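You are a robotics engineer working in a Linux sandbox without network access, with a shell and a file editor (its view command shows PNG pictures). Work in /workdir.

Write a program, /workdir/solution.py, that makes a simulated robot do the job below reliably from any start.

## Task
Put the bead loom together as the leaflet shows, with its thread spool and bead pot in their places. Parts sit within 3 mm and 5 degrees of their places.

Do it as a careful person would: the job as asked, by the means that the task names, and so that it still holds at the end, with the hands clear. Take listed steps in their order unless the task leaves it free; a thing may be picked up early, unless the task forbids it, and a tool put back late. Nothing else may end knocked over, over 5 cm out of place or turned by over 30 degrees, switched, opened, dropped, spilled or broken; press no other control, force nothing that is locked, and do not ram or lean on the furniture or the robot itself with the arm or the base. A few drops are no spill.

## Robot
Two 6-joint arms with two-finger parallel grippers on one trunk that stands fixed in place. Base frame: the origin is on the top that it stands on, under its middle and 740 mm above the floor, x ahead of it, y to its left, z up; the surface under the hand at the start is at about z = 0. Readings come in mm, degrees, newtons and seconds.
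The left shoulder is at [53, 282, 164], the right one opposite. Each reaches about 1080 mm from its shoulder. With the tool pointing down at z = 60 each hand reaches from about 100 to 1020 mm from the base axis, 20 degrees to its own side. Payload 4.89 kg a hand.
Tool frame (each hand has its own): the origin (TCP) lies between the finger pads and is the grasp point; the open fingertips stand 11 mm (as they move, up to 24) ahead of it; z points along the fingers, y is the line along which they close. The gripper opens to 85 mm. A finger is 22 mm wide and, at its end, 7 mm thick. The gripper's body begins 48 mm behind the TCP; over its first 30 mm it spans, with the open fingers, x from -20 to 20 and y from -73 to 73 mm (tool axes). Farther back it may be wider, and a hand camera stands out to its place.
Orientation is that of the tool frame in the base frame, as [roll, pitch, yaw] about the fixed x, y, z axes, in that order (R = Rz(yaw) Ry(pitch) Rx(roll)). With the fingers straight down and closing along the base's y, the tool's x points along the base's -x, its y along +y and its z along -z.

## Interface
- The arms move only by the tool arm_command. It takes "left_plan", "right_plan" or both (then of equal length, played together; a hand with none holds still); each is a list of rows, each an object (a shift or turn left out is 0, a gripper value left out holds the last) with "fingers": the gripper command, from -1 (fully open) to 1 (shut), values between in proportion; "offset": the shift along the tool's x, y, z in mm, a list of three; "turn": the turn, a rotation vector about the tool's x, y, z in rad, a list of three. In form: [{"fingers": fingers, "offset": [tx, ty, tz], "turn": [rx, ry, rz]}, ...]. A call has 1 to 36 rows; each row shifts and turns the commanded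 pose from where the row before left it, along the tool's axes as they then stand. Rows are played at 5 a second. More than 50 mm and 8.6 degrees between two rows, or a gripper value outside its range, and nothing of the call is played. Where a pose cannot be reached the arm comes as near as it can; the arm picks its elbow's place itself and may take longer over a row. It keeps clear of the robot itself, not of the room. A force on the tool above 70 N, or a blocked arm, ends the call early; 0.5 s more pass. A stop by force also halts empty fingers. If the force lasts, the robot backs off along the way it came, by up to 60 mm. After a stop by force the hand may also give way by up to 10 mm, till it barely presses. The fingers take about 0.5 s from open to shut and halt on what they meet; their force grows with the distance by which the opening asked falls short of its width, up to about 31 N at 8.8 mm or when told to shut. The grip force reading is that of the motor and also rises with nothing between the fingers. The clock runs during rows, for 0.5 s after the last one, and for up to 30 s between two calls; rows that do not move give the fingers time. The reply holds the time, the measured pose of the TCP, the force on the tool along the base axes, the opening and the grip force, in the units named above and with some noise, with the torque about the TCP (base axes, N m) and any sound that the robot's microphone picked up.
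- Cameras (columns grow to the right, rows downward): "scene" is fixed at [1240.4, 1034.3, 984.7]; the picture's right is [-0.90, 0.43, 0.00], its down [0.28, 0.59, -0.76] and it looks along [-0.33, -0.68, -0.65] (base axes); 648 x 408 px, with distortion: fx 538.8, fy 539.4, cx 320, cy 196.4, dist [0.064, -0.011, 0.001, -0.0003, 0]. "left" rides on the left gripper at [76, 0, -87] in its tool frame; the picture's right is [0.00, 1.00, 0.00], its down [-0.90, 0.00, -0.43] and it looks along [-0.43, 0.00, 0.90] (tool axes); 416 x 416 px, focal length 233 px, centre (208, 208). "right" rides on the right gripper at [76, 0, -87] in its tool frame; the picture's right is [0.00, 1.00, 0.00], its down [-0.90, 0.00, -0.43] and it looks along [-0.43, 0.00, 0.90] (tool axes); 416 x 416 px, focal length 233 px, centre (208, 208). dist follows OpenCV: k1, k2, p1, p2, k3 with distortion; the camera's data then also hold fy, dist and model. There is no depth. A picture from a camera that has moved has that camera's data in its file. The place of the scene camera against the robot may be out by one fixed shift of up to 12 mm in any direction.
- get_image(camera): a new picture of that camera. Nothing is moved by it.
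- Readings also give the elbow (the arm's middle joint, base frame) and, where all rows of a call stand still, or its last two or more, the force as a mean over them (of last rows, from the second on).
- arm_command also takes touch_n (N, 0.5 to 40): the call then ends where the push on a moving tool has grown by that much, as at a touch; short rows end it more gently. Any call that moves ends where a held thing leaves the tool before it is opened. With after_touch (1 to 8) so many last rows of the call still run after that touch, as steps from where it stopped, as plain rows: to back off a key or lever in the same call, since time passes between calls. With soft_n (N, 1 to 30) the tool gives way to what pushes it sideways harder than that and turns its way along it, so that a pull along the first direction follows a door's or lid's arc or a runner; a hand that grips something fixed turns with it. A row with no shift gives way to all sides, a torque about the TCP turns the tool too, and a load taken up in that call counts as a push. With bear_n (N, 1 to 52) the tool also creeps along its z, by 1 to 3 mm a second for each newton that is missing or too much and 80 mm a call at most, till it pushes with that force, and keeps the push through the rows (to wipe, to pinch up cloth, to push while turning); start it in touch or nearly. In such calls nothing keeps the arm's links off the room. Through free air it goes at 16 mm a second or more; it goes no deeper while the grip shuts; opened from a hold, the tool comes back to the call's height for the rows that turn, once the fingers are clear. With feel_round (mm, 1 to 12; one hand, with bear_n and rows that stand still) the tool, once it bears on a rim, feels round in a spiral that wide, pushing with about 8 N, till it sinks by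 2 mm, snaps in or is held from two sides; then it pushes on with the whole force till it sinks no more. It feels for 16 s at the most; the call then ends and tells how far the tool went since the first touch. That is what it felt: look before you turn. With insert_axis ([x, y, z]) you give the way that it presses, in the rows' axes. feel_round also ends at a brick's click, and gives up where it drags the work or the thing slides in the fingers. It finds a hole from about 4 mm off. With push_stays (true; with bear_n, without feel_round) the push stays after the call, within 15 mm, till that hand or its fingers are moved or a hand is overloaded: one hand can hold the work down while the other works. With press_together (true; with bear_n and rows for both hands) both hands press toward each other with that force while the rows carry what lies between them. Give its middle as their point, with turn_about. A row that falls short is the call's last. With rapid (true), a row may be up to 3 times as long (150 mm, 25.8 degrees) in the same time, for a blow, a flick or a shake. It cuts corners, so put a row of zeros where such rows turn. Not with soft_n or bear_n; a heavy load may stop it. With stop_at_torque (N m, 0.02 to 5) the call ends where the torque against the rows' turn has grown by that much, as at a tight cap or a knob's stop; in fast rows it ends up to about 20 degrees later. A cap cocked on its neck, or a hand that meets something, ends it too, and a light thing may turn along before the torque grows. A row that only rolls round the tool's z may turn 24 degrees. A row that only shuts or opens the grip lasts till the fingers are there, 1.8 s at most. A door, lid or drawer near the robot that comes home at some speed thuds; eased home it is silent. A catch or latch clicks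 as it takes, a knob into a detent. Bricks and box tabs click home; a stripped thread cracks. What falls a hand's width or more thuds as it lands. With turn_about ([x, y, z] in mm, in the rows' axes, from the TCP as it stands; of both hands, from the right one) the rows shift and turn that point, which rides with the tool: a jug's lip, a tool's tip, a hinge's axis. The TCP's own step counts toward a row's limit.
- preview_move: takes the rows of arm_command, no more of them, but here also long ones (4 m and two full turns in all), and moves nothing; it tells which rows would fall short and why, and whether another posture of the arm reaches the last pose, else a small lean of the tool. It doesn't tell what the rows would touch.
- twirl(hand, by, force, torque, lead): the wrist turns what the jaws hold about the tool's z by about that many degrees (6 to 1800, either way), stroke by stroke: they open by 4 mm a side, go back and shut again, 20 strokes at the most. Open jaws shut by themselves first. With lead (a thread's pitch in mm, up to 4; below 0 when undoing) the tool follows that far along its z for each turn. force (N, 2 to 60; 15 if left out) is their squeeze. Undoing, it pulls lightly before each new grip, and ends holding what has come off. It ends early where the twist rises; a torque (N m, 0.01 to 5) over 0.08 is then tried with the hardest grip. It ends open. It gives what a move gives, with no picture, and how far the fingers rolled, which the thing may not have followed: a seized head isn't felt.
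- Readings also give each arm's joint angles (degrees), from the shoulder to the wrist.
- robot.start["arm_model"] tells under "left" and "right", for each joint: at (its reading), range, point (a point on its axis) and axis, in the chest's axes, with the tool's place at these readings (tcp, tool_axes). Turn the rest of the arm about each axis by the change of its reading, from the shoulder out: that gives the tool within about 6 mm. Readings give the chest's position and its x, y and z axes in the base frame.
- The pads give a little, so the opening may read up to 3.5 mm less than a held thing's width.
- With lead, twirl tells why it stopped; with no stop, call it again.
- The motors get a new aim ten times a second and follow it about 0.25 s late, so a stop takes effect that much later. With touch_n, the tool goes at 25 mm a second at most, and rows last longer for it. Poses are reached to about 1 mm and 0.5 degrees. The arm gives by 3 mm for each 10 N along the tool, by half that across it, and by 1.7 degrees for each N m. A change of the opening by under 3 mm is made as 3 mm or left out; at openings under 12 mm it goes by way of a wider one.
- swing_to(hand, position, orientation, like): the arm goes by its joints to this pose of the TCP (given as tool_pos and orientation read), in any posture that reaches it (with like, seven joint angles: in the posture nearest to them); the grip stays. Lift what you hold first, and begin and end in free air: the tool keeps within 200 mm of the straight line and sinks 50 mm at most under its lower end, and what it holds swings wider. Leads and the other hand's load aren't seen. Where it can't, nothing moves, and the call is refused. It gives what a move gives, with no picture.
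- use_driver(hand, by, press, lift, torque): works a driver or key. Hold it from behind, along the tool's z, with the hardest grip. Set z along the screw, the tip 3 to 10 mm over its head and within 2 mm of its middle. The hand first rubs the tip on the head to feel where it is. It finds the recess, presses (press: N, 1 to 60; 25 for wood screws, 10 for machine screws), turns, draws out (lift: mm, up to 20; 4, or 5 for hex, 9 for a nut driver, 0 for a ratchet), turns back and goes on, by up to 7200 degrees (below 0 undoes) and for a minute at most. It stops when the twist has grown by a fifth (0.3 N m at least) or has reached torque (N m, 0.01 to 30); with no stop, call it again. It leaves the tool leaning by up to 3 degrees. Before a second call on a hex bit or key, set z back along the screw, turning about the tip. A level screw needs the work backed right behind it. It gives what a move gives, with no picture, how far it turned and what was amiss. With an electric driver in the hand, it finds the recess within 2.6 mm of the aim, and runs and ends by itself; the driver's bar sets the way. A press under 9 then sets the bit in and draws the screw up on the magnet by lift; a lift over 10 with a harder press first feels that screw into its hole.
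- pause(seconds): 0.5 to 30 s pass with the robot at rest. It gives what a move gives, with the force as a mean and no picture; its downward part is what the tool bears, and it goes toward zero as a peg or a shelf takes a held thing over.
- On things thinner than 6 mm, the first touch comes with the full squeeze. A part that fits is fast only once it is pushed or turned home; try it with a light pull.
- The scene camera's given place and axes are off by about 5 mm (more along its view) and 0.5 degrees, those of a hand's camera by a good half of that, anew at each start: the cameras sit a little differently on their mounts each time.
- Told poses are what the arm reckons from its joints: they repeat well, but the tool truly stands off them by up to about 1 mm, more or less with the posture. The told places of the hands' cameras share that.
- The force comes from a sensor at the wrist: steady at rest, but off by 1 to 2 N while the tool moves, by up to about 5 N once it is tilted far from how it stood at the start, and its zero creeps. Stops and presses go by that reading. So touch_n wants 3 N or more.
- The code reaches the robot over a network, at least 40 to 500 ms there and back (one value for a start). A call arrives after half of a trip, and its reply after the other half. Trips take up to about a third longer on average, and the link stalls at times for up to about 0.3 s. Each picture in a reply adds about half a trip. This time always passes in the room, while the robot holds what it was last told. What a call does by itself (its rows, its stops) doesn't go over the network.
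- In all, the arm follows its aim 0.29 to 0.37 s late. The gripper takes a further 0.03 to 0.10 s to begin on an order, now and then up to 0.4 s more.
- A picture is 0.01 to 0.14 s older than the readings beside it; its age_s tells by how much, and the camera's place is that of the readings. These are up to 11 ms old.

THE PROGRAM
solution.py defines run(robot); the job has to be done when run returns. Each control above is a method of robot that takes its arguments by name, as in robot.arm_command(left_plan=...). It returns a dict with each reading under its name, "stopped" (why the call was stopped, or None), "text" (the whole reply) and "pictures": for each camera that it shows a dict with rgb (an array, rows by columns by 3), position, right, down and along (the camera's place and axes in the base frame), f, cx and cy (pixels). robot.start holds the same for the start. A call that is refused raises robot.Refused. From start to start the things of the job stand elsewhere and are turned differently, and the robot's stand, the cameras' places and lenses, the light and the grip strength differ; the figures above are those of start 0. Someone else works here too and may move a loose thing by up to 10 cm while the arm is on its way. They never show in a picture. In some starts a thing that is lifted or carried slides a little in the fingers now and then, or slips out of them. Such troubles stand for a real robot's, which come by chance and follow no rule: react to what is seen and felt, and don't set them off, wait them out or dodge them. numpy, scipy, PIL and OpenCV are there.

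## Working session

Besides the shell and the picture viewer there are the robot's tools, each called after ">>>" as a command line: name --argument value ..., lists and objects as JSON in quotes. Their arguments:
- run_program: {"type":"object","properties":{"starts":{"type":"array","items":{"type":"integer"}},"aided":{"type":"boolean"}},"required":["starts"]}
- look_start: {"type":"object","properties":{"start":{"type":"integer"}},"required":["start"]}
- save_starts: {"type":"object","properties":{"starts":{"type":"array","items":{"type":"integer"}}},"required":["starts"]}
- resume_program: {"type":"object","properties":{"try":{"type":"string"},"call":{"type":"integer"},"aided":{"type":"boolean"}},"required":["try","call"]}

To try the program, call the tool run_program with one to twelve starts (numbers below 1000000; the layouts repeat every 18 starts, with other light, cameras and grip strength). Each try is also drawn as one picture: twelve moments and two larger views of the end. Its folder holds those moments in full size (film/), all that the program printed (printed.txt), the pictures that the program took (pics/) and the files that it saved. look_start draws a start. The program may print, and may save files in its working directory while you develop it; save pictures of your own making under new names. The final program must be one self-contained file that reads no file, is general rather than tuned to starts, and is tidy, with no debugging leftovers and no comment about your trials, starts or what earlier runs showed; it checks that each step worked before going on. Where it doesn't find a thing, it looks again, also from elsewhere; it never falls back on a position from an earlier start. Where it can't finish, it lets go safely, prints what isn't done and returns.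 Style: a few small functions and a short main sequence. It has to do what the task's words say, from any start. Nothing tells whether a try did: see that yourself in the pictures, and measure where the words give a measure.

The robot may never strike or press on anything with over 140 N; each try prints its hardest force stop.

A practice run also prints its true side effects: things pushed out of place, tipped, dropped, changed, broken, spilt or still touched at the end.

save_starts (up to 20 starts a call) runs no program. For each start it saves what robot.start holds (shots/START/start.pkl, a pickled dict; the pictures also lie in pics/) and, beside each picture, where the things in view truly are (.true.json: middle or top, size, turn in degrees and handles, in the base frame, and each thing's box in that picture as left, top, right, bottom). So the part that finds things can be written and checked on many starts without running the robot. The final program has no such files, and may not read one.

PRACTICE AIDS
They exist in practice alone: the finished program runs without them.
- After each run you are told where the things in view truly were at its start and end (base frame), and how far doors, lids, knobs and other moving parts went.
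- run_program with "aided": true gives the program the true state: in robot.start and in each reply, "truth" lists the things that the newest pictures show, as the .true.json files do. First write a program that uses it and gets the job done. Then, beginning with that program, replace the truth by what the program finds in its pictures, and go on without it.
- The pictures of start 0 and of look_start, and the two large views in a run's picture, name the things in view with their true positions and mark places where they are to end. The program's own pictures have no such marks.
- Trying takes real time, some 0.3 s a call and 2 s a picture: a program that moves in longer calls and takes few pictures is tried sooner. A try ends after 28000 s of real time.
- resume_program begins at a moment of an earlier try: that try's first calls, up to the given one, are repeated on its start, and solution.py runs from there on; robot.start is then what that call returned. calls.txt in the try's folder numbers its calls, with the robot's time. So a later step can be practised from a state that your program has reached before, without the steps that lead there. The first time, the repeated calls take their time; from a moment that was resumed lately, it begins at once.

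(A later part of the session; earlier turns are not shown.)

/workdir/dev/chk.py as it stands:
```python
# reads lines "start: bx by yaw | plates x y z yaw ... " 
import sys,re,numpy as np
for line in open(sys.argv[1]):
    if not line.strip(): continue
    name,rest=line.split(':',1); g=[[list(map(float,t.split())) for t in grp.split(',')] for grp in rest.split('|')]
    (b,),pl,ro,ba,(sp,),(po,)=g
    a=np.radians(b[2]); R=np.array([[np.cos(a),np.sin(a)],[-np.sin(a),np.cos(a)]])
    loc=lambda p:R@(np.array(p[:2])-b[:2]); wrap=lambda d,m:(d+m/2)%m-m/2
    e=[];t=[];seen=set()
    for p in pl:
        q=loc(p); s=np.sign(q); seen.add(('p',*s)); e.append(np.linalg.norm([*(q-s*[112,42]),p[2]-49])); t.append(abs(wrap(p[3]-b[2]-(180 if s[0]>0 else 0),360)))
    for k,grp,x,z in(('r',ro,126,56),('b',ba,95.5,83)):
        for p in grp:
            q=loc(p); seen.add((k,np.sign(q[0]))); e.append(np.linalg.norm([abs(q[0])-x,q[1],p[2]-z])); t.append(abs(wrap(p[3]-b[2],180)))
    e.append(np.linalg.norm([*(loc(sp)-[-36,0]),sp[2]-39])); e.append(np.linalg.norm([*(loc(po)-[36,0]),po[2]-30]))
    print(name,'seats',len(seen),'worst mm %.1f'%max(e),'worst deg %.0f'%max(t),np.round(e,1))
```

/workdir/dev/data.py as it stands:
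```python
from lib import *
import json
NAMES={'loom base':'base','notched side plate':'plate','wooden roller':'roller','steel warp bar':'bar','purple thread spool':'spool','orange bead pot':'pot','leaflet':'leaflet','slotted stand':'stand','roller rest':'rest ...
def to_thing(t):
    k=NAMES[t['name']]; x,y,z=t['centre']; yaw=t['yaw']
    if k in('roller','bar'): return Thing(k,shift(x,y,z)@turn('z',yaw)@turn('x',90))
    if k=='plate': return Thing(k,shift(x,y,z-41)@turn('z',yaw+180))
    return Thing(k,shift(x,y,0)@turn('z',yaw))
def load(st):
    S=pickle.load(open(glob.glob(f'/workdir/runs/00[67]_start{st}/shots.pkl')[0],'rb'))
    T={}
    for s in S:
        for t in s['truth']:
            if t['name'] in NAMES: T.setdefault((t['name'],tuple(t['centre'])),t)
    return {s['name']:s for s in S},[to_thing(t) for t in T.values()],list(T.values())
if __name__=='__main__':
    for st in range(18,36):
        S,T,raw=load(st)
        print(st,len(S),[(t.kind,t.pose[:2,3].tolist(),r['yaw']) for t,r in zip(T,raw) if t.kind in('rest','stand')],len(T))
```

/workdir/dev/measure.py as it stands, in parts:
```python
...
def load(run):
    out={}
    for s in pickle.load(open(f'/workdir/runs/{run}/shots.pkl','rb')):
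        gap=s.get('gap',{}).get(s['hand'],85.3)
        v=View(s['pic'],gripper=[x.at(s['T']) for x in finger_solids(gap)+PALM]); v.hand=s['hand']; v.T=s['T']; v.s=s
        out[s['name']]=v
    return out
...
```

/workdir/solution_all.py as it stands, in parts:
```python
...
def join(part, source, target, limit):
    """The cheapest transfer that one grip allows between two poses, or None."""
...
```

View /workdir/v/cmp.png

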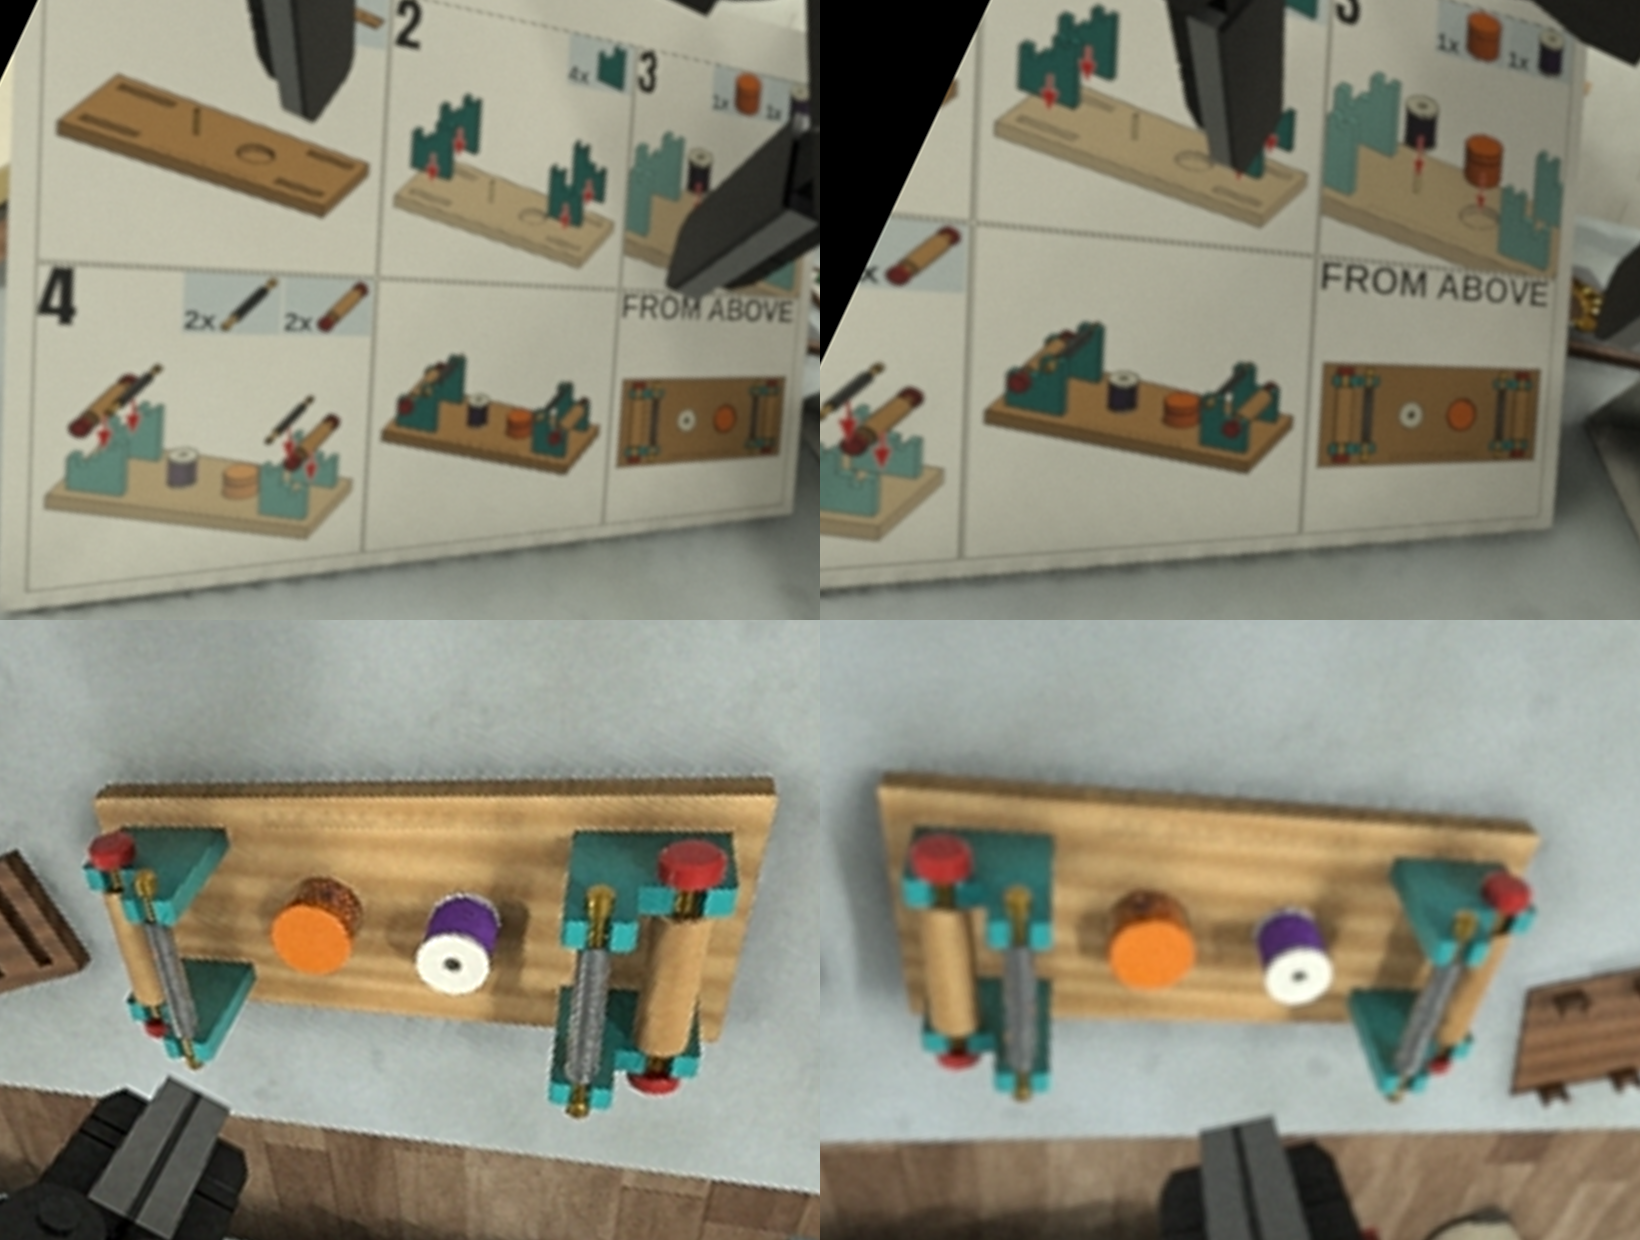

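```bash
cd /workdir; sed -i 's/(180 if s\[0\]>0 else 0)/(0 if s[0]>0 else 180)/' dev/chk.py; python3 dev/chk.py /tmp/r25.txt; cp solution.py /tmp/final_025.py
```

```text
140 seats 8 worst mm 1.6 worst deg 1 [0.5 0.9 1.5 1.4 1.5 0.1 1.6 0.3 1.1 0.3]
141 seats 8 worst mm 1.1 worst deg 1 [0.6 0.6 0.6 0.6 0.6 0.6 0.5 0.7 1.  1.1]
142 seats 8 worst mm 2.0 worst deg 0 [1.1 0.2 1.1 0.9 0.8 1.1 0.6 2.  1.5 0.8]
143 seats 8 worst mm 1.8 worst deg 0 [1.4 1.  1.  1.  1.  0.  1.1 1.8 1.  1. ]
144 seats 8 worst mm 2.1 worst deg 1 [1.1 1.1 0.3 0.3 2.1 2.1 0.6 0.6 1.7 0.4]
145 seats 8 worst mm 1.6 worst deg 1 [1.  1.2 1.  1.2 1.6 1.2 0.6 0.8 1.2 0.4]
146 seats 8 worst mm 1.4 worst deg 1 [1.2 0.5 1.  1.1 0.4 1.4 1.  1.  0.8 0.8]
147 seats 8 worst mm 1.1 worst deg 1 [0.  0.  0.  0.  1.  1.  1.1 0.5 1.  0. ]
148 seats 8 worst mm 1.5 worst deg 0 [1.2 0.3 1.  0.7 1.  1.  0.8 1.5 0.4 0.4]
149 seats 8 worst mm 1.7 worst deg 1 [0.4 1.  1.2 0.8 1.3 1.4 1.7 0.6 0.9 1.3]
```

>>> run_program --starts '[150,151,152,153,154,155,156,157,168,184]' --aided false

```text
start 150: the program ran to its end; ended at 895 s after 351 calls; force stops 0; side effects: none; picture: runs/026_start150/film.png
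truly, at the start (base frame, mm): loom base middle [834.0, -77.0, 26.0], turned 79.0 degrees; notched side plate middle [811.0, -447.0, 46.0], turned 4.0 degrees; notched side plate middle [807.0, -401.0, 46.0], turned 4.0 degrees; notched side plate middle [803.0, -355.0, 46.0], turned 4.0 degrees; notched side plate middle [800.0, -309.0, 46.0], turned 4.0 degrees; wooden roller middle [979.0, -69.0, 11.0], turned -156.0 degrees; steel warp bar middle [752.0, 262.0, 6.0], turned -159.0 degrees; wooden roller middle [1001.0, 51.0, 11.0], turned -64.0 degrees; steel warp bar middle [887.0, 334.0, 6.0], turned -98.0 degrees; purple thread spool middle [841.0, -562.0, 19.0], turned 11.0 degrees; orange bead pot middle [824.0, 201.0, 18.0], turned -111.0 degrees; leaflet middle [554.0, 135.0, 133.0], turned -90.0 degrees; jump ring wire spool middle [400.0, -820.0, 75.0], turned 180.0 degrees; large stone tray middle [250.0, 172.0, 6.0], turned -90.0 degrees
truly, at the end (base frame, mm): loom base middle [835.0, -79.0, 26.0], turned 80.0 degrees; notched side plate middle [856.0, -197.0, 49.0], turned -100.0 degrees; notched side plate middle [773.0, -182.0, 49.0], turned -100.0 degrees; notched side plate middle [813.0, 39.0, 49.0], turned 80.0 degrees; notched side plate middle [896.0, 24.0, 49.0], turned 80.0 degrees; wooden roller middle [813.0, -203.0, 56.0], turned 80.0 degrees; steel warp bar middle [851.0, 15.0, 83.0], turned 79.0 degrees; wooden roller middle [857.0, 45.0, 56.0], turned -100.0 degrees; steel warp bar middle [818.0, -173.0, 83.0], turned 80.0 degrees; purple thread spool middle [828.0, -114.0, 39.0], turned -49.0 degrees; orange bead pot middle [841.0, -44.0, 30.0], turned -80.0 degrees
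The loom is put together.

start 151: the program ran to its end; ended at 885 s after 368 calls; force stops 0; side effects: none; picture: runs/026_start151/film.png
truly, at the start (base frame, mm): loom base middle [836.0, -90.0, 26.0], turned 90.0 degrees; notched side plate middle [962.0, -429.0, 46.0], turned 35.0 degrees; notched side plate middle [936.0, -392.0, 46.0], turned 35.0 degrees; notched side plate middle [909.0, -354.0, 46.0], turned 35.0 degrees; notched side plate middle [883.0, -316.0, 46.0], turned 35.0 degrees; wooden roller middle [975.0, 31.0, 11.0], turned -141.0 degrees; steel warp bar middle [930.0, 124.0, 12.0], turned -93.0 degrees; wooden roller middle [726.0, 80.0, 11.0], turned 165.0 degrees; steel warp bar middle [819.0, 321.0, 6.0], turned 24.0 degrees; purple thread spool middle [742.0, -395.0, 19.0], turned -2.0 degrees; orange bead pot middle [703.0, -175.0, 18.0], turned -6.0 degrees; leaflet middle [554.0, 135.0, 133.0], turned -90.0 degrees; green gemstone middle [308.0, 224.0, 12.0], turned -90.0 degrees; jump ring wire spool middle [400.0, -820.0, 75.0], turned 180.0 degrees; red gemstone middle [250.0, 172.0, 14.0], turned -90.0 degrees; green gemstone middle [250.0, 227.0, 12.0], turned -90.0 degrees
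truly, at the end (base frame, mm): loom base middle [837.0, -89.0, 26.0], turned 90.0 degrees; notched side plate middle [796.0, -202.0, 49.0], turned -90.0 degrees; notched side plate middle [880.0, -201.0, 49.0], turned -90.0 degrees; notched side plate middle [794.0, 22.0, 49.0], turned 90.0 degrees; notched side plate middle [878.0, 23.0, 49.0], turned 91.0 degrees; wooden roller middle [839.0, -216.0, 56.0], turned -90.0 degrees; steel warp bar middle [836.0, 6.0, 83.0], turned -90.0 degrees; wooden roller middle [837.0, 36.0, 56.0], turned 90.0 degrees; steel warp bar middle [838.0, -185.0, 83.0], turned -90.0 degrees; purple thread spool middle [837.0, -125.0, 39.0], turned 159.0 degrees; orange bead pot middle [837.0, -54.0, 30.0], turned 151.0 degrees
Setback: the bar slipped out of the fingers.
The loom is put together.

start 152: the program ran to its end; ended at 1094 s after 396 calls; force stops 0; side effects: none; picture: runs/026_start152/film.png
truly, at the start (base frame, mm): loom base middle [896.0, -28.0, 26.0], turned 176.0 degrees; notched side plate middle [903.0, -289.0, 46.0], turned 15.0 degrees; notched side plate middle [891.0, -244.0, 46.0], turned 15.0 degrees; notched side plate middle [879.0, -200.0, 46.0], turned 15.0 degrees; notched side plate middle [867.0, -156.0, 46.0], turned 15.0 degrees; wooden roller middle [769.0, 248.0, 11.0], turned -132.0 degrees; steel warp bar middle [871.0, 480.0, 6.0], turned -32.0 degrees; wooden roller middle [970.0, 482.0, 11.0], turned -144.0 degrees; steel warp bar middle [712.0, 374.0, 6.0], turned 4.0 degrees; purple thread spool middle [863.0, -413.0, 19.0], turned 34.0 degrees; orange bead pot middle [825.0, 375.0, 18.0], turned -79.0 degrees; leaflet middle [554.0, 285.0, 133.0],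 turned -90.0 degrees; jump ring wire spool middle [400.0, -670.0, 75.0], turned 180.0 degrees; blue gemstone middle [308.0, 267.0, 13.0], turned -90.0 degrees; green gemstone middle [308.0, 374.0, 12.0], turned -90.0 degrees; jar lid middle [500.0, -890.0, 128.0], turned 180.0 degrees
truly, at the end (base frame, mm): loom base middle [893.0, -30.0, 26.0], turned 176.0 degrees; notched side plate middle [785.0, 20.0, 49.0], turned 176.0 degrees; notched side plate middle [779.0, -64.0, 49.0], turned 176.0 degrees; notched side plate middle [1002.0, -81.0, 49.0], turned -4.0 degrees; notched side plate middle [1009.0, 4.0, 49.0], turned -4.0 degrees; wooden roller middle [768.0, -21.0, 56.0], turned -4.0 degrees; steel warp bar middle [799.0, -23.0, 83.0], turned 176.0 degrees; wooden roller middle [1019.0, -40.0, 56.0], turned 176.0 degrees; steel warp bar middle [988.0, -37.0, 83.0], turned -4.0 degrees; purple thread spool middle [930.0, -33.0, 39.0], turned 40.0 degrees; orange bead pot middle [857.0, -28.0, 30.0], turned -32.0 degrees; jump ring wire spool middle [400.0, -670.0, 75.0], turned 180.0 degrees
Setback: the fingers met something on their way to the bar.
The loom is put together.

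start 153: the program ran to its end; ended at 787 s after 315 calls; force stops 0; side effects: none; picture: runs/026_start153/film.png
truly, at the start (base frame, mm): loom base middle [838.0, 16.0, 26.0], turned 91.0 degrees; notched side plate middle [852.0, -360.0, 46.0], turned 9.0 degrees; notched side plate middle [845.0, -314.0, 46.0], turned 9.0 degrees; notched side plate middle [838.0, -269.0, 46.0], turned 9.0 degrees; notched side plate middle [831.0, -224.0, 46.0], turned 9.0 degrees; wooden roller middle [984.0, 99.0, 11.0], turned 167.0 degrees; steel warp bar middle [841.0, 286.0, 6.0], turned -180.0 degrees; wooden roller middle [970.0, 421.0, 15.0], turned -18.0 degrees; steel warp bar middle [719.0, 292.0, 6.0], turned -7.0 degrees; purple thread spool middle [728.0, 35.0, 19.0], turned -143.0 degrees; orange bead pot middle [970.0, -24.0, 18.0], turned -58.0 degrees; leaflet middle [554.0, 235.0, 133.0], turned -90.0 degrees; jump ring wire spool middle [400.0, -720.0, 75.0], turned 180.0 degrees; red sorting dish middle [270.0, -860.0, 76.0], turned 180.0 degrees; roller rest middle [952.0, 295.0, 12.0], turned 73.0 degrees; jar lid middle [500.0, -940.0, 128.0], turned 180.0 degrees
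truly, at the end (base frame, mm): loom base middle [834.0, 18.0, 26.0], turned 91.0 degrees; notched side plate middle [794.0, -95.0, 49.0], turned -88.0 degrees; notched side plate middle [879.0, -93.0, 49.0], turned -88.0 degrees; notched side plate middle [873.0, 131.0, 49.0], turned 91.0 degrees; notched side plate middle [789.0, 129.0, 49.0], turned 91.0 degrees; wooden roller middle [838.0, -108.0, 56.0], turned -88.0 degrees; steel warp bar middle [836.0, -77.0, 83.0], turned -88.0 degrees; wooden roller middle [831.0, 144.0, 56.0], turned -89.0 degrees; steel warp bar middle [831.0, 113.0, 83.0], turned -89.0 degrees; purple thread spool middle [835.0, -19.0, 39.0], turned 7.0 degrees; orange bead pot middle [833.0, 53.0, 30.0], turned 1.0 degrees; jump ring wire spool middle [400.0, -720.0, 75.0], turned 180.0 degrees
The loom is put together.

start 154: the program ran to its end; ended at 1057 s after 398 calls; force stops 0; side effects: none; picture: runs/026_start154/film.png
truly, at the start (base frame, mm): loom base middle [885.0, -34.0, 26.0], turned -133.0 degrees; notched side plate middle [881.0, -442.0, 46.0], turned -11.0 degrees; notched side plate middle [890.0, -397.0, 46.0], turned -11.0 degrees; notched side plate middle [898.0, -352.0, 46.0], turned -11.0 degrees; notched side plate middle [907.0, -306.0, 46.0], turned -11.0 degrees; wooden roller middle [943.0, 179.0, 22.0], turned 85.0 degrees; steel warp bar middle [959.0, 413.0, 6.0], turned 30.0 degrees; wooden roller middle [770.0, 316.0, 11.0], turned 27.0 degrees; steel warp bar middle [885.0, 289.0, 10.0], turned 38.0 degrees; purple thread spool middle [793.0, -233.0, 19.0], turned 65.0 degrees; orange bead pot middle [704.0, 184.0, 18.0], turned 161.0 degrees; leaflet middle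 [554.0, 185.0, 133.0], turned -90.0 degrees; jump ring wire spool middle [400.0, -770.0, 75.0], turned -180.0 degrees; red sorting dish middle [270.0, -910.0, 76.0], turned -180.0 degrees; white gemstone middle [305.0, -343.0, 12.0], turned -90.0 degrees; large stone tray middle [250.0, 222.0, 6.0], turned -90.0 degrees
truly, at the end (base frame, mm): loom base middle [884.0, -34.0, 26.0], turned -132.0 degrees; notched side plate middle [778.0, -89.0, 49.0], turned -132.0 degrees; notched side plate middle [840.0, -146.0, 49.0], turned -132.0 degrees; notched side plate middle [928.0, 77.0, 49.0], turned 48.0 degrees; notched side plate middle [990.0, 20.0, 49.0], turned 48.0 degrees; wooden roller middle [799.0, -128.0, 56.0], turned 48.0 degrees; steel warp bar middle [948.0, 37.0, 83.0], turned 48.0 degrees; wooden roller middle [968.0, 60.0, 56.0], turned -132.0 degrees; steel warp bar middle [820.0, -105.0, 83.0], turned -132.0 degrees; purple thread spool middle [908.0, -8.0, 39.0], turned 139.0 degrees; orange bead pot middle [859.0, -61.0, 30.0], turned 82.0 degrees; jump ring wire spool middle [400.0, -770.0, 75.0], turned -180.0 degrees
Setback: the spool slipped out of the fingers.
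The loom is put together.

start 155: the program ran to its end; ended at 1056 s after 396 calls; force stops 0; side effects: none; picture: runs/026_start155/film.png
truly, at the start (base frame, mm): loom base middle [821.0, -89.0, 26.0], turned 97.0 degrees; notched side plate middle [961.0, -477.0, 46.0], turned 26.0 degrees; notched side plate middle [942.0, -436.0, 46.0], turned 26.0 degrees; notched side plate middle [922.0, -394.0, 46.0], turned 26.0 degrees; notched side plate middle [902.0, -353.0, 46.0], turned 26.0 degrees; wooden roller middle [739.0, 220.0, 11.0], turned -120.0 degrees; steel warp bar middle [934.0, 353.0, 6.0], turned -117.0 degrees; wooden roller middle [989.0, 37.0, 11.0], turned -82.0 degrees; steel warp bar middle [858.0, 210.0, 12.0], turned 49.0 degrees; purple thread spool middle [996.0, -215.0, 19.0], turned -109.0 degrees; orange bead pot middle [804.0, 127.0, 18.0], turned -81.0 degrees; leaflet middle [554.0, 135.0, 133.0], turned -90.0 degrees; green gemstone middle [308.0, 224.0, 12.0], turned -90.0 degrees; jump ring wire spool middle [400.0, -820.0, 75.0], turned 180.0 degrees; green gemstone middle [250.0, 227.0, 12.0], turned -90.0 degrees; large stone tray middle [250.0, 172.0, 6.0], turned -90.0 degrees
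truly, at the end (base frame, mm): loom base middle [821.0, -91.0, 26.0], turned 97.0 degrees; notched side plate middle [793.0, -208.0, 49.0], turned -83.0 degrees; notched side plate middle [877.0, -198.0, 49.0], turned -83.0 degrees; notched side plate middle [766.0, 15.0, 49.0], turned 97.0 degrees; notched side plate middle [850.0, 25.0, 49.0], turned 97.0 degrees; wooden roller middle [807.0, 34.0, 56.0], turned -83.0 degrees; steel warp bar middle [810.0, 4.0, 83.0], turned 97.0 degrees; wooden roller middle [837.0, -216.0, 56.0], turned -83.0 degrees; steel warp bar middle [834.0, -186.0, 83.0], turned 97.0 degrees; purple thread spool middle [825.0, -127.0, 39.0], turned 142.0 degrees; orange bead pot middle [817.0, -55.0, 30.0], turned -27.0 degrees
Setback: the plate does not go in.
The loom is put together.

start 156: the program ran to its end; ended at 967 s after 341 calls; force stops 0; side effects: none; picture: runs/026_start156/film.png
truly, at the start (base frame, mm): loom base middle [806.0, 70.0, 26.0], turned 86.0 degrees; notched side plate middle [889.0, -319.0, 46.0], turned -25.0 degrees; notched side plate middle [908.0, -277.0, 46.0], turned -25.0 degrees; notched side plate middle [928.0, -236.0, 46.0], turned -25.0 degrees; notched side plate middle [947.0, -194.0, 46.0], turned -25.0 degrees; wooden roller middle [895.0, 500.0, 11.0], turned -166.0 degrees; steel warp bar middle [742.0, 262.0, 6.0], turned 98.0 degrees; wooden roller middle [996.0, 139.0, 11.0], turned 61.0 degrees; steel warp bar middle [802.0, 427.0, 6.0], turned -172.0 degrees; purple thread spool middle [750.0, -195.0, 19.0], turned -45.0 degrees; orange bead pot middle [743.0, 322.0, 18.0], turned -6.0 degrees; jump ring wire spool middle [400.0, -670.0, 75.0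], turned 180.0 degrees; leaflet middle [554.0, 285.0, 133.0], turned -90.0 degrees; red sorting dish middle [270.0, -810.0, 76.0], turned 180.0 degrees; jar lid middle [500.0, -890.0, 128.0], turned 180.0 degrees; blue gemstone middle [308.0, 267.0, 13.0], turned -90.0 degrees
truly, at the end (base frame, mm): loom base middle [806.0, 70.0, 26.0], turned 86.0 degrees; notched side plate middle [756.0, -39.0, 49.0], turned -94.0 degrees; notched side plate middle [840.0, -45.0, 49.0], turned -94.0 degrees; notched side plate middle [771.0, 184.0, 49.0], turned 86.0 degrees; notched side plate middle [856.0, 179.0, 49.0], turned 86.0 degrees; wooden roller middle [814.0, 195.0, 56.0], turned 86.0 degrees; steel warp bar middle [812.0, 165.0, 83.0], turned 86.0 degrees; wooden roller middle [797.0, -56.0, 56.0], turned 86.0 degrees; steel warp bar middle [800.0, -25.0, 83.0], turned -94.0 degrees; purple thread spool middle [804.0, 34.0, 39.0], turned 8.0 degrees; orange bead pot middle [809.0, 105.0, 30.0], turned 4.0 degrees; jump ring wire spool middle [400.0, -670.0, 75.0], turned 180.0 degrees
The loom is put together.

start 157: the program ran to its end; ended at 1668 s after 683 calls; force stops 0; side effects: none; picture: runs/026_start157/film.png
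truly, at the start (base frame, mm): loom base middle [857.0, -93.0, 26.0], turned 2.0 degrees; notched side plate middle [817.0, -387.0, 46.0], turned -20.0 degrees; notched side plate middle [833.0, -343.0, 46.0], turned -20.0 degrees; notched side plate middle [849.0, -300.0, 46.0], turned -20.0 degrees; notched side plate middle [865.0, -257.0, 46.0], turned -20.0 degrees; wooden roller middle [950.0, 395.0, 17.0], turned 14.0 degrees; steel warp bar middle [721.0, 334.0, 6.0], turned 139.0 degrees; wooden roller middle [722.0, 176.0, 11.0], turned -10.0 degrees; steel warp bar middle [820.0, 201.0, 6.0], turned 157.0 degrees; purple thread spool middle [982.0, -246.0, 19.0], turned -160.0 degrees; orange bead pot middle [923.0, 51.0, 18.0], turned 147.0 degrees; leaflet middle [554.0, 235.0, 133.0], turned -90.0 degrees; blue gemstone middle [308.0, 217.0, 13.0], turned -90.0 degrees; green gemstone middle [308.0, 324.0, 12.0], turned -90.0 degrees; jump ring wire spool middle [400.0, -720.0, 75.0], turned 180.0 degrees; green gemstone middle [250.0, 216.0, 12.0], turned -90.0 degrees
truly, at the end (base frame, mm): loom base middle [853.0, -93.0, 26.0], turned 2.0 degrees; notched side plate middle [743.0, -139.0, 49.0], turned -178.0 degrees; notched side plate middle [964.0, -48.0, 49.0], turned 2.0 degrees; notched side plate middle [740.0, -55.0, 49.0], turned -178.0 degrees; notched side plate middle [966.0, -132.0, 49.0], turned 2.0 degrees; wooden roller middle [979.0, -90.0, 56.0], turned 2.0 degrees; steel warp bar middle [948.0, -90.0, 83.0], turned 2.0 degrees; wooden roller middle [728.0, -98.0, 56.0], turned 2.0 degrees; steel warp bar middle [758.0, -96.0, 83.0], turned 2.0 degrees; purple thread spool middle [817.0, -94.0, 39.0], turned 126.0 degrees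; orange bead pot middle [890.0, -92.0, 30.0], turned 128.0 degrees; jump ring wire spool middle [400.0, -720.0, 75.0], turned 180.0 degrees
Setback: the plate does not go in.
Setback: the plate does not go in.
Setback: the plate slipped out of the fingers.
Setback: the leaflet met something on its way.
Setback: the roller slipped out of the fingers.
The loom is put together.

start 168: the program ran to its end; ended at 915 s after 364 calls; force stops 0; side effects: none; picture: runs/026_start168/film.png
truly, at the start (base frame, mm): loom base middle [834.0, -77.0, 26.0], turned 79.0 degrees; notched side plate middle [811.0, -447.0, 46.0], turned 4.0 degrees; notched side plate middle [807.0, -401.0, 46.0], turned 4.0 degrees; notched side plate middle [803.0, -355.0, 46.0], turned 4.0 degrees; notched side plate middle [800.0, -309.0, 46.0], turned 4.0 degrees; wooden roller middle [979.0, -69.0, 11.0], turned -156.0 degrees; steel warp bar middle [752.0, 262.0, 6.0], turned -159.0 degrees; wooden roller middle [1001.0, 51.0, 11.0], turned -64.0 degrees; steel warp bar middle [887.0, 334.0, 6.0], turned -98.0 degrees; purple thread spool middle [841.0, -562.0, 19.0], turned 11.0 degrees; orange bead pot middle [824.0, 201.0, 18.0], turned -111.0 degrees; leaflet middle [554.0, 135.0, 133.0], turned -90.0 degrees; leaflet middle [540.0, -339.0, 133.0], turned 86.0 degrees; slotted stand middle [805.0, -378.0, 8.0], turned 94.0 degrees; green gemstone middle [308.0, 224.0, 12.0], turned -90.0 degrees; blue gemstone middle [308.0, 117.0, 13.0], turned -90.0 degrees
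truly, at the end (base frame, mm): loom base middle [833.0, -78.0, 26.0], turned 79.0 degrees; notched side plate middle [853.0, -196.0, 49.0], turned -101.0 degrees; notched side plate middle [770.0, -180.0, 49.0], turned -101.0 degrees; notched side plate middle [814.0, 40.0, 49.0], turned 79.0 degrees; notched side plate middle [896.0, 24.0, 49.0], turned 79.0 degrees; wooden roller middle [809.0, -201.0, 56.0], turned 79.0 degrees; steel warp bar middle [852.0, 16.0, 83.0], turned 79.0 degrees; wooden roller middle [857.0, 47.0, 56.0], turned 79.0 degrees; steel warp bar middle [814.0, -170.0, 83.0], turned -101.0 degrees; purple thread spool middle [826.0, -113.0, 39.0], turned -60.0 degrees; orange bead pot middle [840.0, -42.0, 30.0], turned 102.0 degrees
Setback: the pot is not where it should be.
The loom is put together.

start 184: the program ran to its end; ended at 1523 s after 635 calls; force stops 0; side effects: none; picture: runs/026_start184/film.png
truly, at the start (base frame, mm): loom base middle [875.0, -15.0, 26.0], turned -90.0 degrees; notched side plate middle [934.0, -385.0, 46.0], turned 18.0 degrees; notched side plate middle [920.0, -341.0, 46.0], turned 18.0 degrees; notched side plate middle [906.0, -297.0, 46.0], turned 18.0 degrees; notched side plate middle [892.0, -254.0, 46.0], turned 18.0 degrees; wooden roller middle [794.0, 337.0, 11.0], turned 78.0 degrees; steel warp bar middle [894.0, 182.0, 6.0], turned -90.0 degrees; wooden roller middle [793.0, 267.0, 11.0], turned -82.0 degrees; steel warp bar middle [868.0, 440.0, 6.0], turned -73.0 degrees; purple thread spool middle [1023.0, -231.0, 19.0], turned 141.0 degrees; orange bead pot middle [747.0, 198.0, 18.0], turned 24.0 degrees; leaflet middle [554.0, 235.0, 133.0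], turned -90.0 degrees; roller rest middle [944.0, 293.0, 12.0], turned 106.0 degrees; jump ring wire spool middle [400.0, -720.0, 75.0], turned 180.0 degrees
truly, at the end (base frame, mm): loom base middle [875.0, -14.0, 26.0], turned -90.0 degrees; notched side plate middle [834.0, -127.0, 49.0], turned -90.0 degrees; notched side plate middle [917.0, 98.0, 49.0], turned 90.0 degrees; notched side plate middle [969.0, -100.0, 16.0], turned -54.0 degrees; notched side plate middle [833.0, 98.0, 49.0], turned 90.0 degrees; wooden roller middle [794.0, 337.0, 11.0], turned 78.0 degrees; steel warp bar middle [894.0, 182.0, 6.0], turned -90.0 degrees; wooden roller middle [793.0, 267.0, 11.0], turned -82.0 degrees; steel warp bar middle [868.0, 440.0, 6.0], turned -73.0 degrees; purple thread spool middle [1023.0, -231.0, 19.0], turned 141.0 degrees; orange bead pot middle [747.0, 198.0, 18.0], turned 24.0 degrees; jump ring wire spool middle [400.0, -720.0, 75.0], turned 180.0 degrees
Setback: the plate does not go in.
Setback: the plate slipped out of the fingers.
Setback: the plate does not go in.
Setback: the plate does not go in.
Setback: the plate does not go in.
Setback: the plate slipped out of the fingers.
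Not done: 1 x plate not in place; 1 x spool not in place; 1 x pot not in place; 2 x roller not in place; 2 x bar not in place
```

View /workdir/runs/026_start184/film.png

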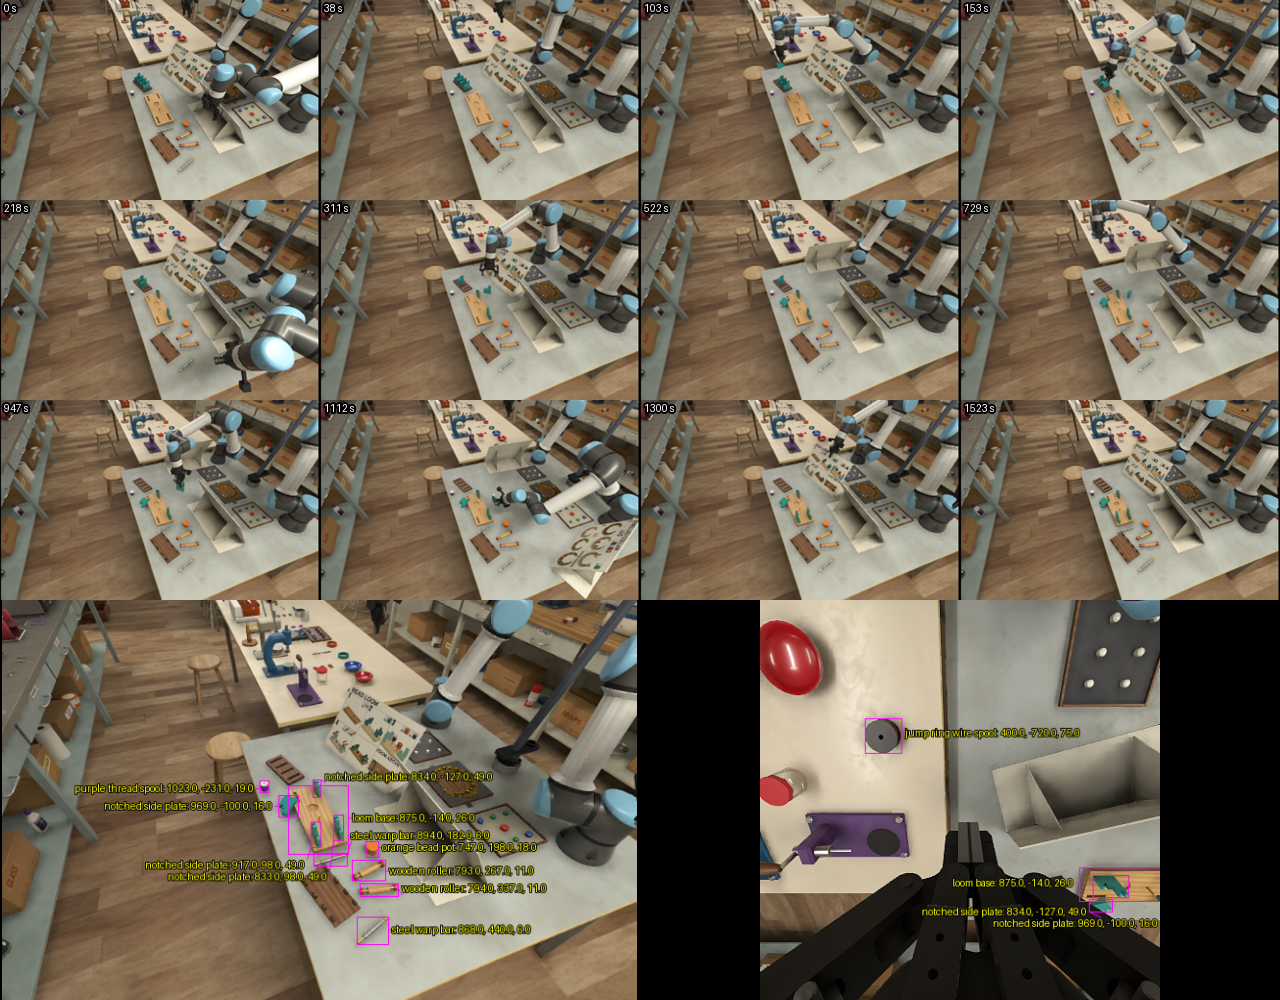

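```bash
cd /workdir; cat > /tmp/r26.txt <<'EOF'
150: 835 -79 80|856 -197 49 -100,773 -182 49 -100,813 39 49 80,896 24 49 80|813 -203 56 80,857 45 56 -100|851 15 83 79,818 -173 83 80|828 -114 39|841 -44 30
151: 837 -89 90|796 -202 49 -90,880 -201 49 -90,794 22 49 90,878 23 49 91|839 -216 56 -90,837 36 56 90|836 6 83 -90,838 -185 83 -90|837 -125 39|837 -54 30
152: 893 -30 176|785 20 49 176,779 -64 49 176,1002 -81 49 -4,1009 4 49 -4|768 -21 56 -4,1019 -40 56 176|799 -23 83 176,988 -37 83 -4|930 -33 39|857 -28 30
153: 834 18 91|794 -95 49 -88,879 -93 49 -88,873 131 49 91,789 129 49 91|838 -108 56 -88,831 144 56 -89|836 -77 83 -88,831 113 83 -89|835 -19 39|833 53 30
154: 884 -34 -132|778 -89 49 -132,840 -146 49 -132,928 77 49 48,990 20 49 48|799 -128 56 48,968 60 56 -132|948 37 83 48,820 -105 83 -132|908 -8 39|859 -61 30
155: 821 -91 97|793 -208 49 -83,877 -198 49 -83,766 15 49 97,850 25 49 97|807 34 56 -83,837 -216 56 -83|810 4 83 97,834 -186 83 97|825 -127 39|817 -55 30
156: 806 70 86|756 -39 49 -94,840 -45 49 -94,771 184 49 86,856 179 49 86|814 195 56 86,797 -56 56 86|812 165 83 86,800 -25 83 -94|804 34 39|809 105 30
157: 853 -93 2|743 -139 49 -178,964 -48 49 2,740 -55 49 -178,966 -132 49 2|979 -90 56 2,728 -98 56 2|948 -90 83 2,758 -96 83 2|817 -94 39|890 -92 30
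168: 833 -78 79|853 -196 49 -101,770 -180 49 -101,814 40 49 79,896 24 49 79|809 -201 56 79,857 47 56 79|852 16 83 79,814 -170 83 -101|826 -113 39|840 -42 30
EOF
python3 dev/chk.py /tmp/r26.txt; head -5 runs/026_start184/calls.txt; wc runs/026_start184/calls.txt; cat dev/z.py; cat dev/lg.py; cat dev/rp.py; cat dev/pics.py
```

```text
150 seats 8 worst mm 1.2 worst deg 1 [1.  1.2 0.4 0.2 0.1 0.1 0.6 0.4 0.9 0.5]
151 seats 8 worst mm 2.2 worst deg 1 [1.4 1.  1.4 1.  2.2 1.  1.1 1.1 0.  1. ]
152 seats 8 worst mm 1.3 worst deg 0 [0.8 0.7 1.3 1.3 0.7 1.2 1.3 0.4 1.2 0.5]
153 seats 8 worst mm 1.8 worst deg 1 [0.3 1.1 1.1 1.1 1.8 0.8 0.6 1.4 1.1 1.1]
154 seats 8 worst mm 1.1 worst deg 0 [0.2 0.7 0.4 1.1 0.8 0.5 0.1 0.1 0.8 0.9]
155 seats 8 worst mm 1.4 worst deg 0 [0.7 1.2 0.3 1.  1.4 0.6 0.7 1.4 0.5 0.5]
156 seats 8 worst mm 1.1 worst deg 0 [0.4 0.4 1.1 0.4 1.1 0.4 0.7 0.7 0.5 1. ]
157 seats 8 worst mm 1.4 worst deg 0 [0.5 1.  0.4 1.  1.4 1.1 0.6 0.6 0.3 1.1]
168 seats 8 worst mm 1.9 worst deg 0 [0.1 0.4 0.9 0.4 0.7 1.3 0.8 1.9 0.4 0.7]
1 1.8 s arm_command
2 4.8 s arm_command
3 4.9 s get_image
4 7.5 s arm_command
5 7.7 s get_image
  635  2540 14881 runs/026_start184/calls.txt


# ---- development harness
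import pickle, time, traceback, warnings
warnings.filterwarnings('ignore','Gimbal')
np.set_printoptions(precision=1,suppress=True,linewidth=200)
LOG=open('log.txt','w'); T0=time.time()
def note(*a):
    a=[np.r_[x[:3,3],Rotation.from_matrix(x[:3,:3]).as_euler('xyz',degrees=True)] if isinstance(x,np.ndarray) and x.shape==(4,4) else x for x in a]
    print('%4.0f'%(time.time()-T0),*a,file=LOG,flush=True)
NAMES={'loom base':'base','notched side plate':'plate','wooden roller':'roller','steel warp bar':'bar','purple thread spool':'spool','orange bead pot':'pot','leaflet':'leaflet','slotted stand':'stand','roller rest':'rest'}
SHOTS=[]; EVENTS=[]; JOB=[]
def off(thing,truth):
    c=[t for t in truth if NAMES.get(t['name'])==thing.kind]
    if not c: return thing.kind+':?'
    m=thing.middle+{'base':0,'leaflet':0}.get(thing.kind,0)*UP
    t=min(c,key=lambda t:np.linalg.norm(t['centre']-m)); d=m-t['centre']
    if thing.kind=='leaflet': d[2]=0
    ax=thing.pose[:3,2] if thing.kind in('roller','bar') else thing.pose[:3,0]
    a=np.degrees(np.arctan2(ax[1],ax[0]))-t['yaw']+90*(thing.kind in('roller','bar'))+180*(thing.kind=='plate')
    per=360 if thing.kind in('base','plate','leaflet') else 180
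    a=0 if thing.kind in('pot','spool') else (a+per/2)%per-per/2
    return '%s:%.1f,%.1f,%.1f/%.1f'%(thing.kind,*d,a)+('t%d'%t['tilt'] if t['tilt']>1 and thing.kind not in('roller','bar') else '')+'!!'*int(np.linalg.norm(d)>5 or abs(a)>6)
def audit(tag,room,*things,shot=None):
    if shot: shot.view()
    EVENTS.append(dict(tag=tag,shot=len(SHOTS),things=[(t.kind,t.pose) for t in room.things],which=[room.things.index(t) for t in things if t in room.things],top=room.top if tag=='survey' else None,ground=room.ground if tag=='survey' else None))
    truth=[t for s in (SHOTS[-13:] if tag=='survey' else SHOTS[-1:]) for t in s['truth'] or []]
    note('AUDIT',tag,*[off(t,truth) for t in things or room.things],*(['MISSING',room.missing()] if room.missing() else []))
_view=Hand.view
def view(self):
    r=self.robot.get_image(camera=self.side)
    SHOTS.append(dict(hand=self.side,name='x',pic=r['pictures'][self.side],T=self.pose,gap=self.gap,truth=r.get('truth'),held=self.held and (self.held.kind,self.hold),mount=self.camera.mount,grey=self.camera.grey,things=[(t.kind,t.pose) for t in JOB[0].room.things]))
    note('shot',len(SHOTS)-1)
    return View(r['pictures'][self.side],self.camera,[solid.at(self.pose,1) for solid in finger_solids(self.gap)+PALM])
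Hand.view=view
_init=Job.__init__
def init(self,robot): _init(self,robot); JOB.append(self)
Job.__init__=init
_run=run
def run(robot):
    try: _run(robot)
    except Exception: note(traceback.format_exc()); raise
    finally:
        pickle.dump(SHOTS,open('shots.pkl','wb')); pickle.dump(EVENTS,open('events.pkl','wb')); note('END')
#!/usr/bin/env python3
# compact log view: lg.py run-glob [v]
import sys,re,glob
for d in sorted(glob.glob('/workdir/runs/'+sys.argv[1])):
    out=[]; L=open(d+'/log.txt').read().split('\n'); V=len(sys.argv)>2
    for l in L:
        w=l.split()
        if 'PLAN' in l:
            l=re.sub(r'np.float64|array','',l); m=re.search(r"PLAN (\w+) \('(\w+)', \(([\d.]+)\)",l)
            out.append('\n%s %s'%(w[0],'%s %s %s'%(m[1],m[2][0],m[3]) if m else l[10:40])+('' if l.rstrip().endswith('[]') else ' +shove%d'%(l.count("('")-1)))
        elif 'AUDIT' in l:
            bad=[x for x in w[2:] if '!!' in x or (V and ':' in x and 'survey' not in l) or re.search(r't\d+',x) and ':' in x and int(re.search(r't(\d+)',x.split('/')[1])[1])>4]
            if 'MISSING' in l: bad.append(l[l.index('MISSING'):])
            if bad or 'survey' in l: out.append(('\n%s '%w[0] if 'survey' in l else '')+'[%s %s]'%(w[2] if w[2]!='before' else w[3],' '.join(bad)))
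        elif 'first touch' in l[:18]: out.append('f'+w[-1])
        elif w[1:2]==['height']: out.append('h'+w[-1])
        elif 'SETBACK' in l or 'is_down' in l or 'Error' in l or w[1:2]==['END']: out.append('<'+re.sub(r'np.float\d+|\d{4,}(?=\))','',' '.join(w))+'>')
    s=' '.join(out); s=re.sub(r'f(\S+) h\1( |$)',r'h\1 ',s)
    print('=====',d.split('/')[-1],s.replace(' \n','\n') if V else s.replace(' \n',' | '))
# replay helpers for runs of the real program
import sys,time; sys.path.insert(0,'/workdir/dev')
from data import *
import lib
np.set_printoptions(precision=1,suppress=True,linewidth=170)
def load_run(run):
    d=glob.glob(f'/workdir/runs/{run}')[0]
    return pickle.load(open(d+'/shots.pkl','rb')),pickle.load(open(d+'/events.pkl','rb'))
def views_of(shots,fresh=False,cams=None):
    cams=cams or {h:Camera() for h in SIDES}
    V=[View(s['pic'],cams[s['hand']],[x.at(s['T'],1) for x in finger_solids(s['gap'])+PALM]) for s in shots]
    for h,c in cams.items():
        own=[s for s in shots if s['hand']==h]
        if not own: continue
        if fresh or own[-1]['grey'] is None: c.grey=commonest_grey([v for v in V if v.camera is c])
        else: c.grey,c.mount=own[-1]['grey'],own[-1]['mount']
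    return V
def truth_of(shots):
    T={}
    for s in shots:
        for t in s['truth'] or []:
            if t['name'] in NAMES: T.setdefault((t['name'],tuple(np.round(t['centre'],0))),t)
    return [to_thing(t) for t in T.values()],list(T.values())
def mapim(m): return np.uint8(m[::-1,::-1]*255)
import sys; sys.path.insert(0,'/workdir/dev')
from lib import *
# usage: pics.py out cols cell run:name[:k] ...
ims=[]
for a in sys.argv[4:]:
    run,name,*k=a.split(':')
    S=pickle.load(open(glob.glob(f'/workdir/runs/*{run}/shots.pkl')[-1],'rb'))
    m=[s for s in S if s['name']==name]
    for s in (m if not k else [m[int(k[0])]]):
        im=np.ascontiguousarray(s['pic']['rgb'][:,:,::-1]); cv2.putText(im,a,(3,14),0,.5,(0,255,255),1); ims.append(im)
c=int(sys.argv[3]); tile(ims,'/workdir/v/'+sys.argv[1]+'.png',(c,c),int(sys.argv[2]))
```

```bash
cd /workdir; python3 - <<'EOF'
import cv2,glob,numpy as np,json
fs=[f for f in sorted(glob.glob('runs/026_start184/pics/*.png')) if 'scene' not in f]
print(len(fs))
out=[]
for f in fs:
    j=json.load(open(f[:-4]+'.json'))
    p=np.array(j['position']); out.append((f,p))
low=[(f,p) for f,p in out if p[2]<290]
print(' '.join('%s(%d,%d,%d)'%(f.split('/')[-1][:5],*p) for f,p in low))
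ims=[cv2.putText(cv2.resize(cv2.imread(f)[40:330,63:353],(236,236),interpolation=cv2.INTER_AREA),f.split('/')[-1],(5,15),0,.5,(0,255,255)) for f,p in low]
while len(ims)%8: ims.append(ims[0]*0)
cv2.imwrite('v/a.png',np.vstack([np.hstack(ims[i:i+8]) for i in range(0,len(ims),8)]))
EOF
```

```text
203
044_r(991,-365,215) 058_r(833,-186,200) 060_r(833,-186,181) 066_r(834,-189,217) 073_r(895,-250,233) 084_r(832,121,219) 086_r(831,121,200) 093_r(832,100,238) 094_r(832,101,238) 133_r(934,-393,184) 143_r(825,-125,170) 146_r(823,-126,150) 149_r(823,-126,148) 157_r(694,-234,161) 159_r(694,-236,141) 167_r(681,-253,239) 212_r(716,-139,219) 223_r(916,-98,264) 257_r(948,-435,185) 264_r(824,-125,171) 267_r(823,-125,158) 276_r(625,-142,161) 278_r(625,-140,140) 286_r(607,-131,233) 323_r(738,-128,222) 332_r(917,-52,211) 334_r(916,-53,199) 344_r(794,-57,203) 346_r(794,-58,185) 353_r(779,-73,276) 390_r(647,-179,169) 400_r(916,-223,160) 402_r(918,-224,147) 411_r(780,-106,149) 413_r(781,-105,132) 421_r(803,-139,216) 455_r(704,0,220) 465_r(916,-80,212) 467_r(915,-80,202) 523_l(724,52,189) 534_l(915,214,97) 536_l(916,214,78) 542_l(917,261,102) 543_l(917,261,102)
```

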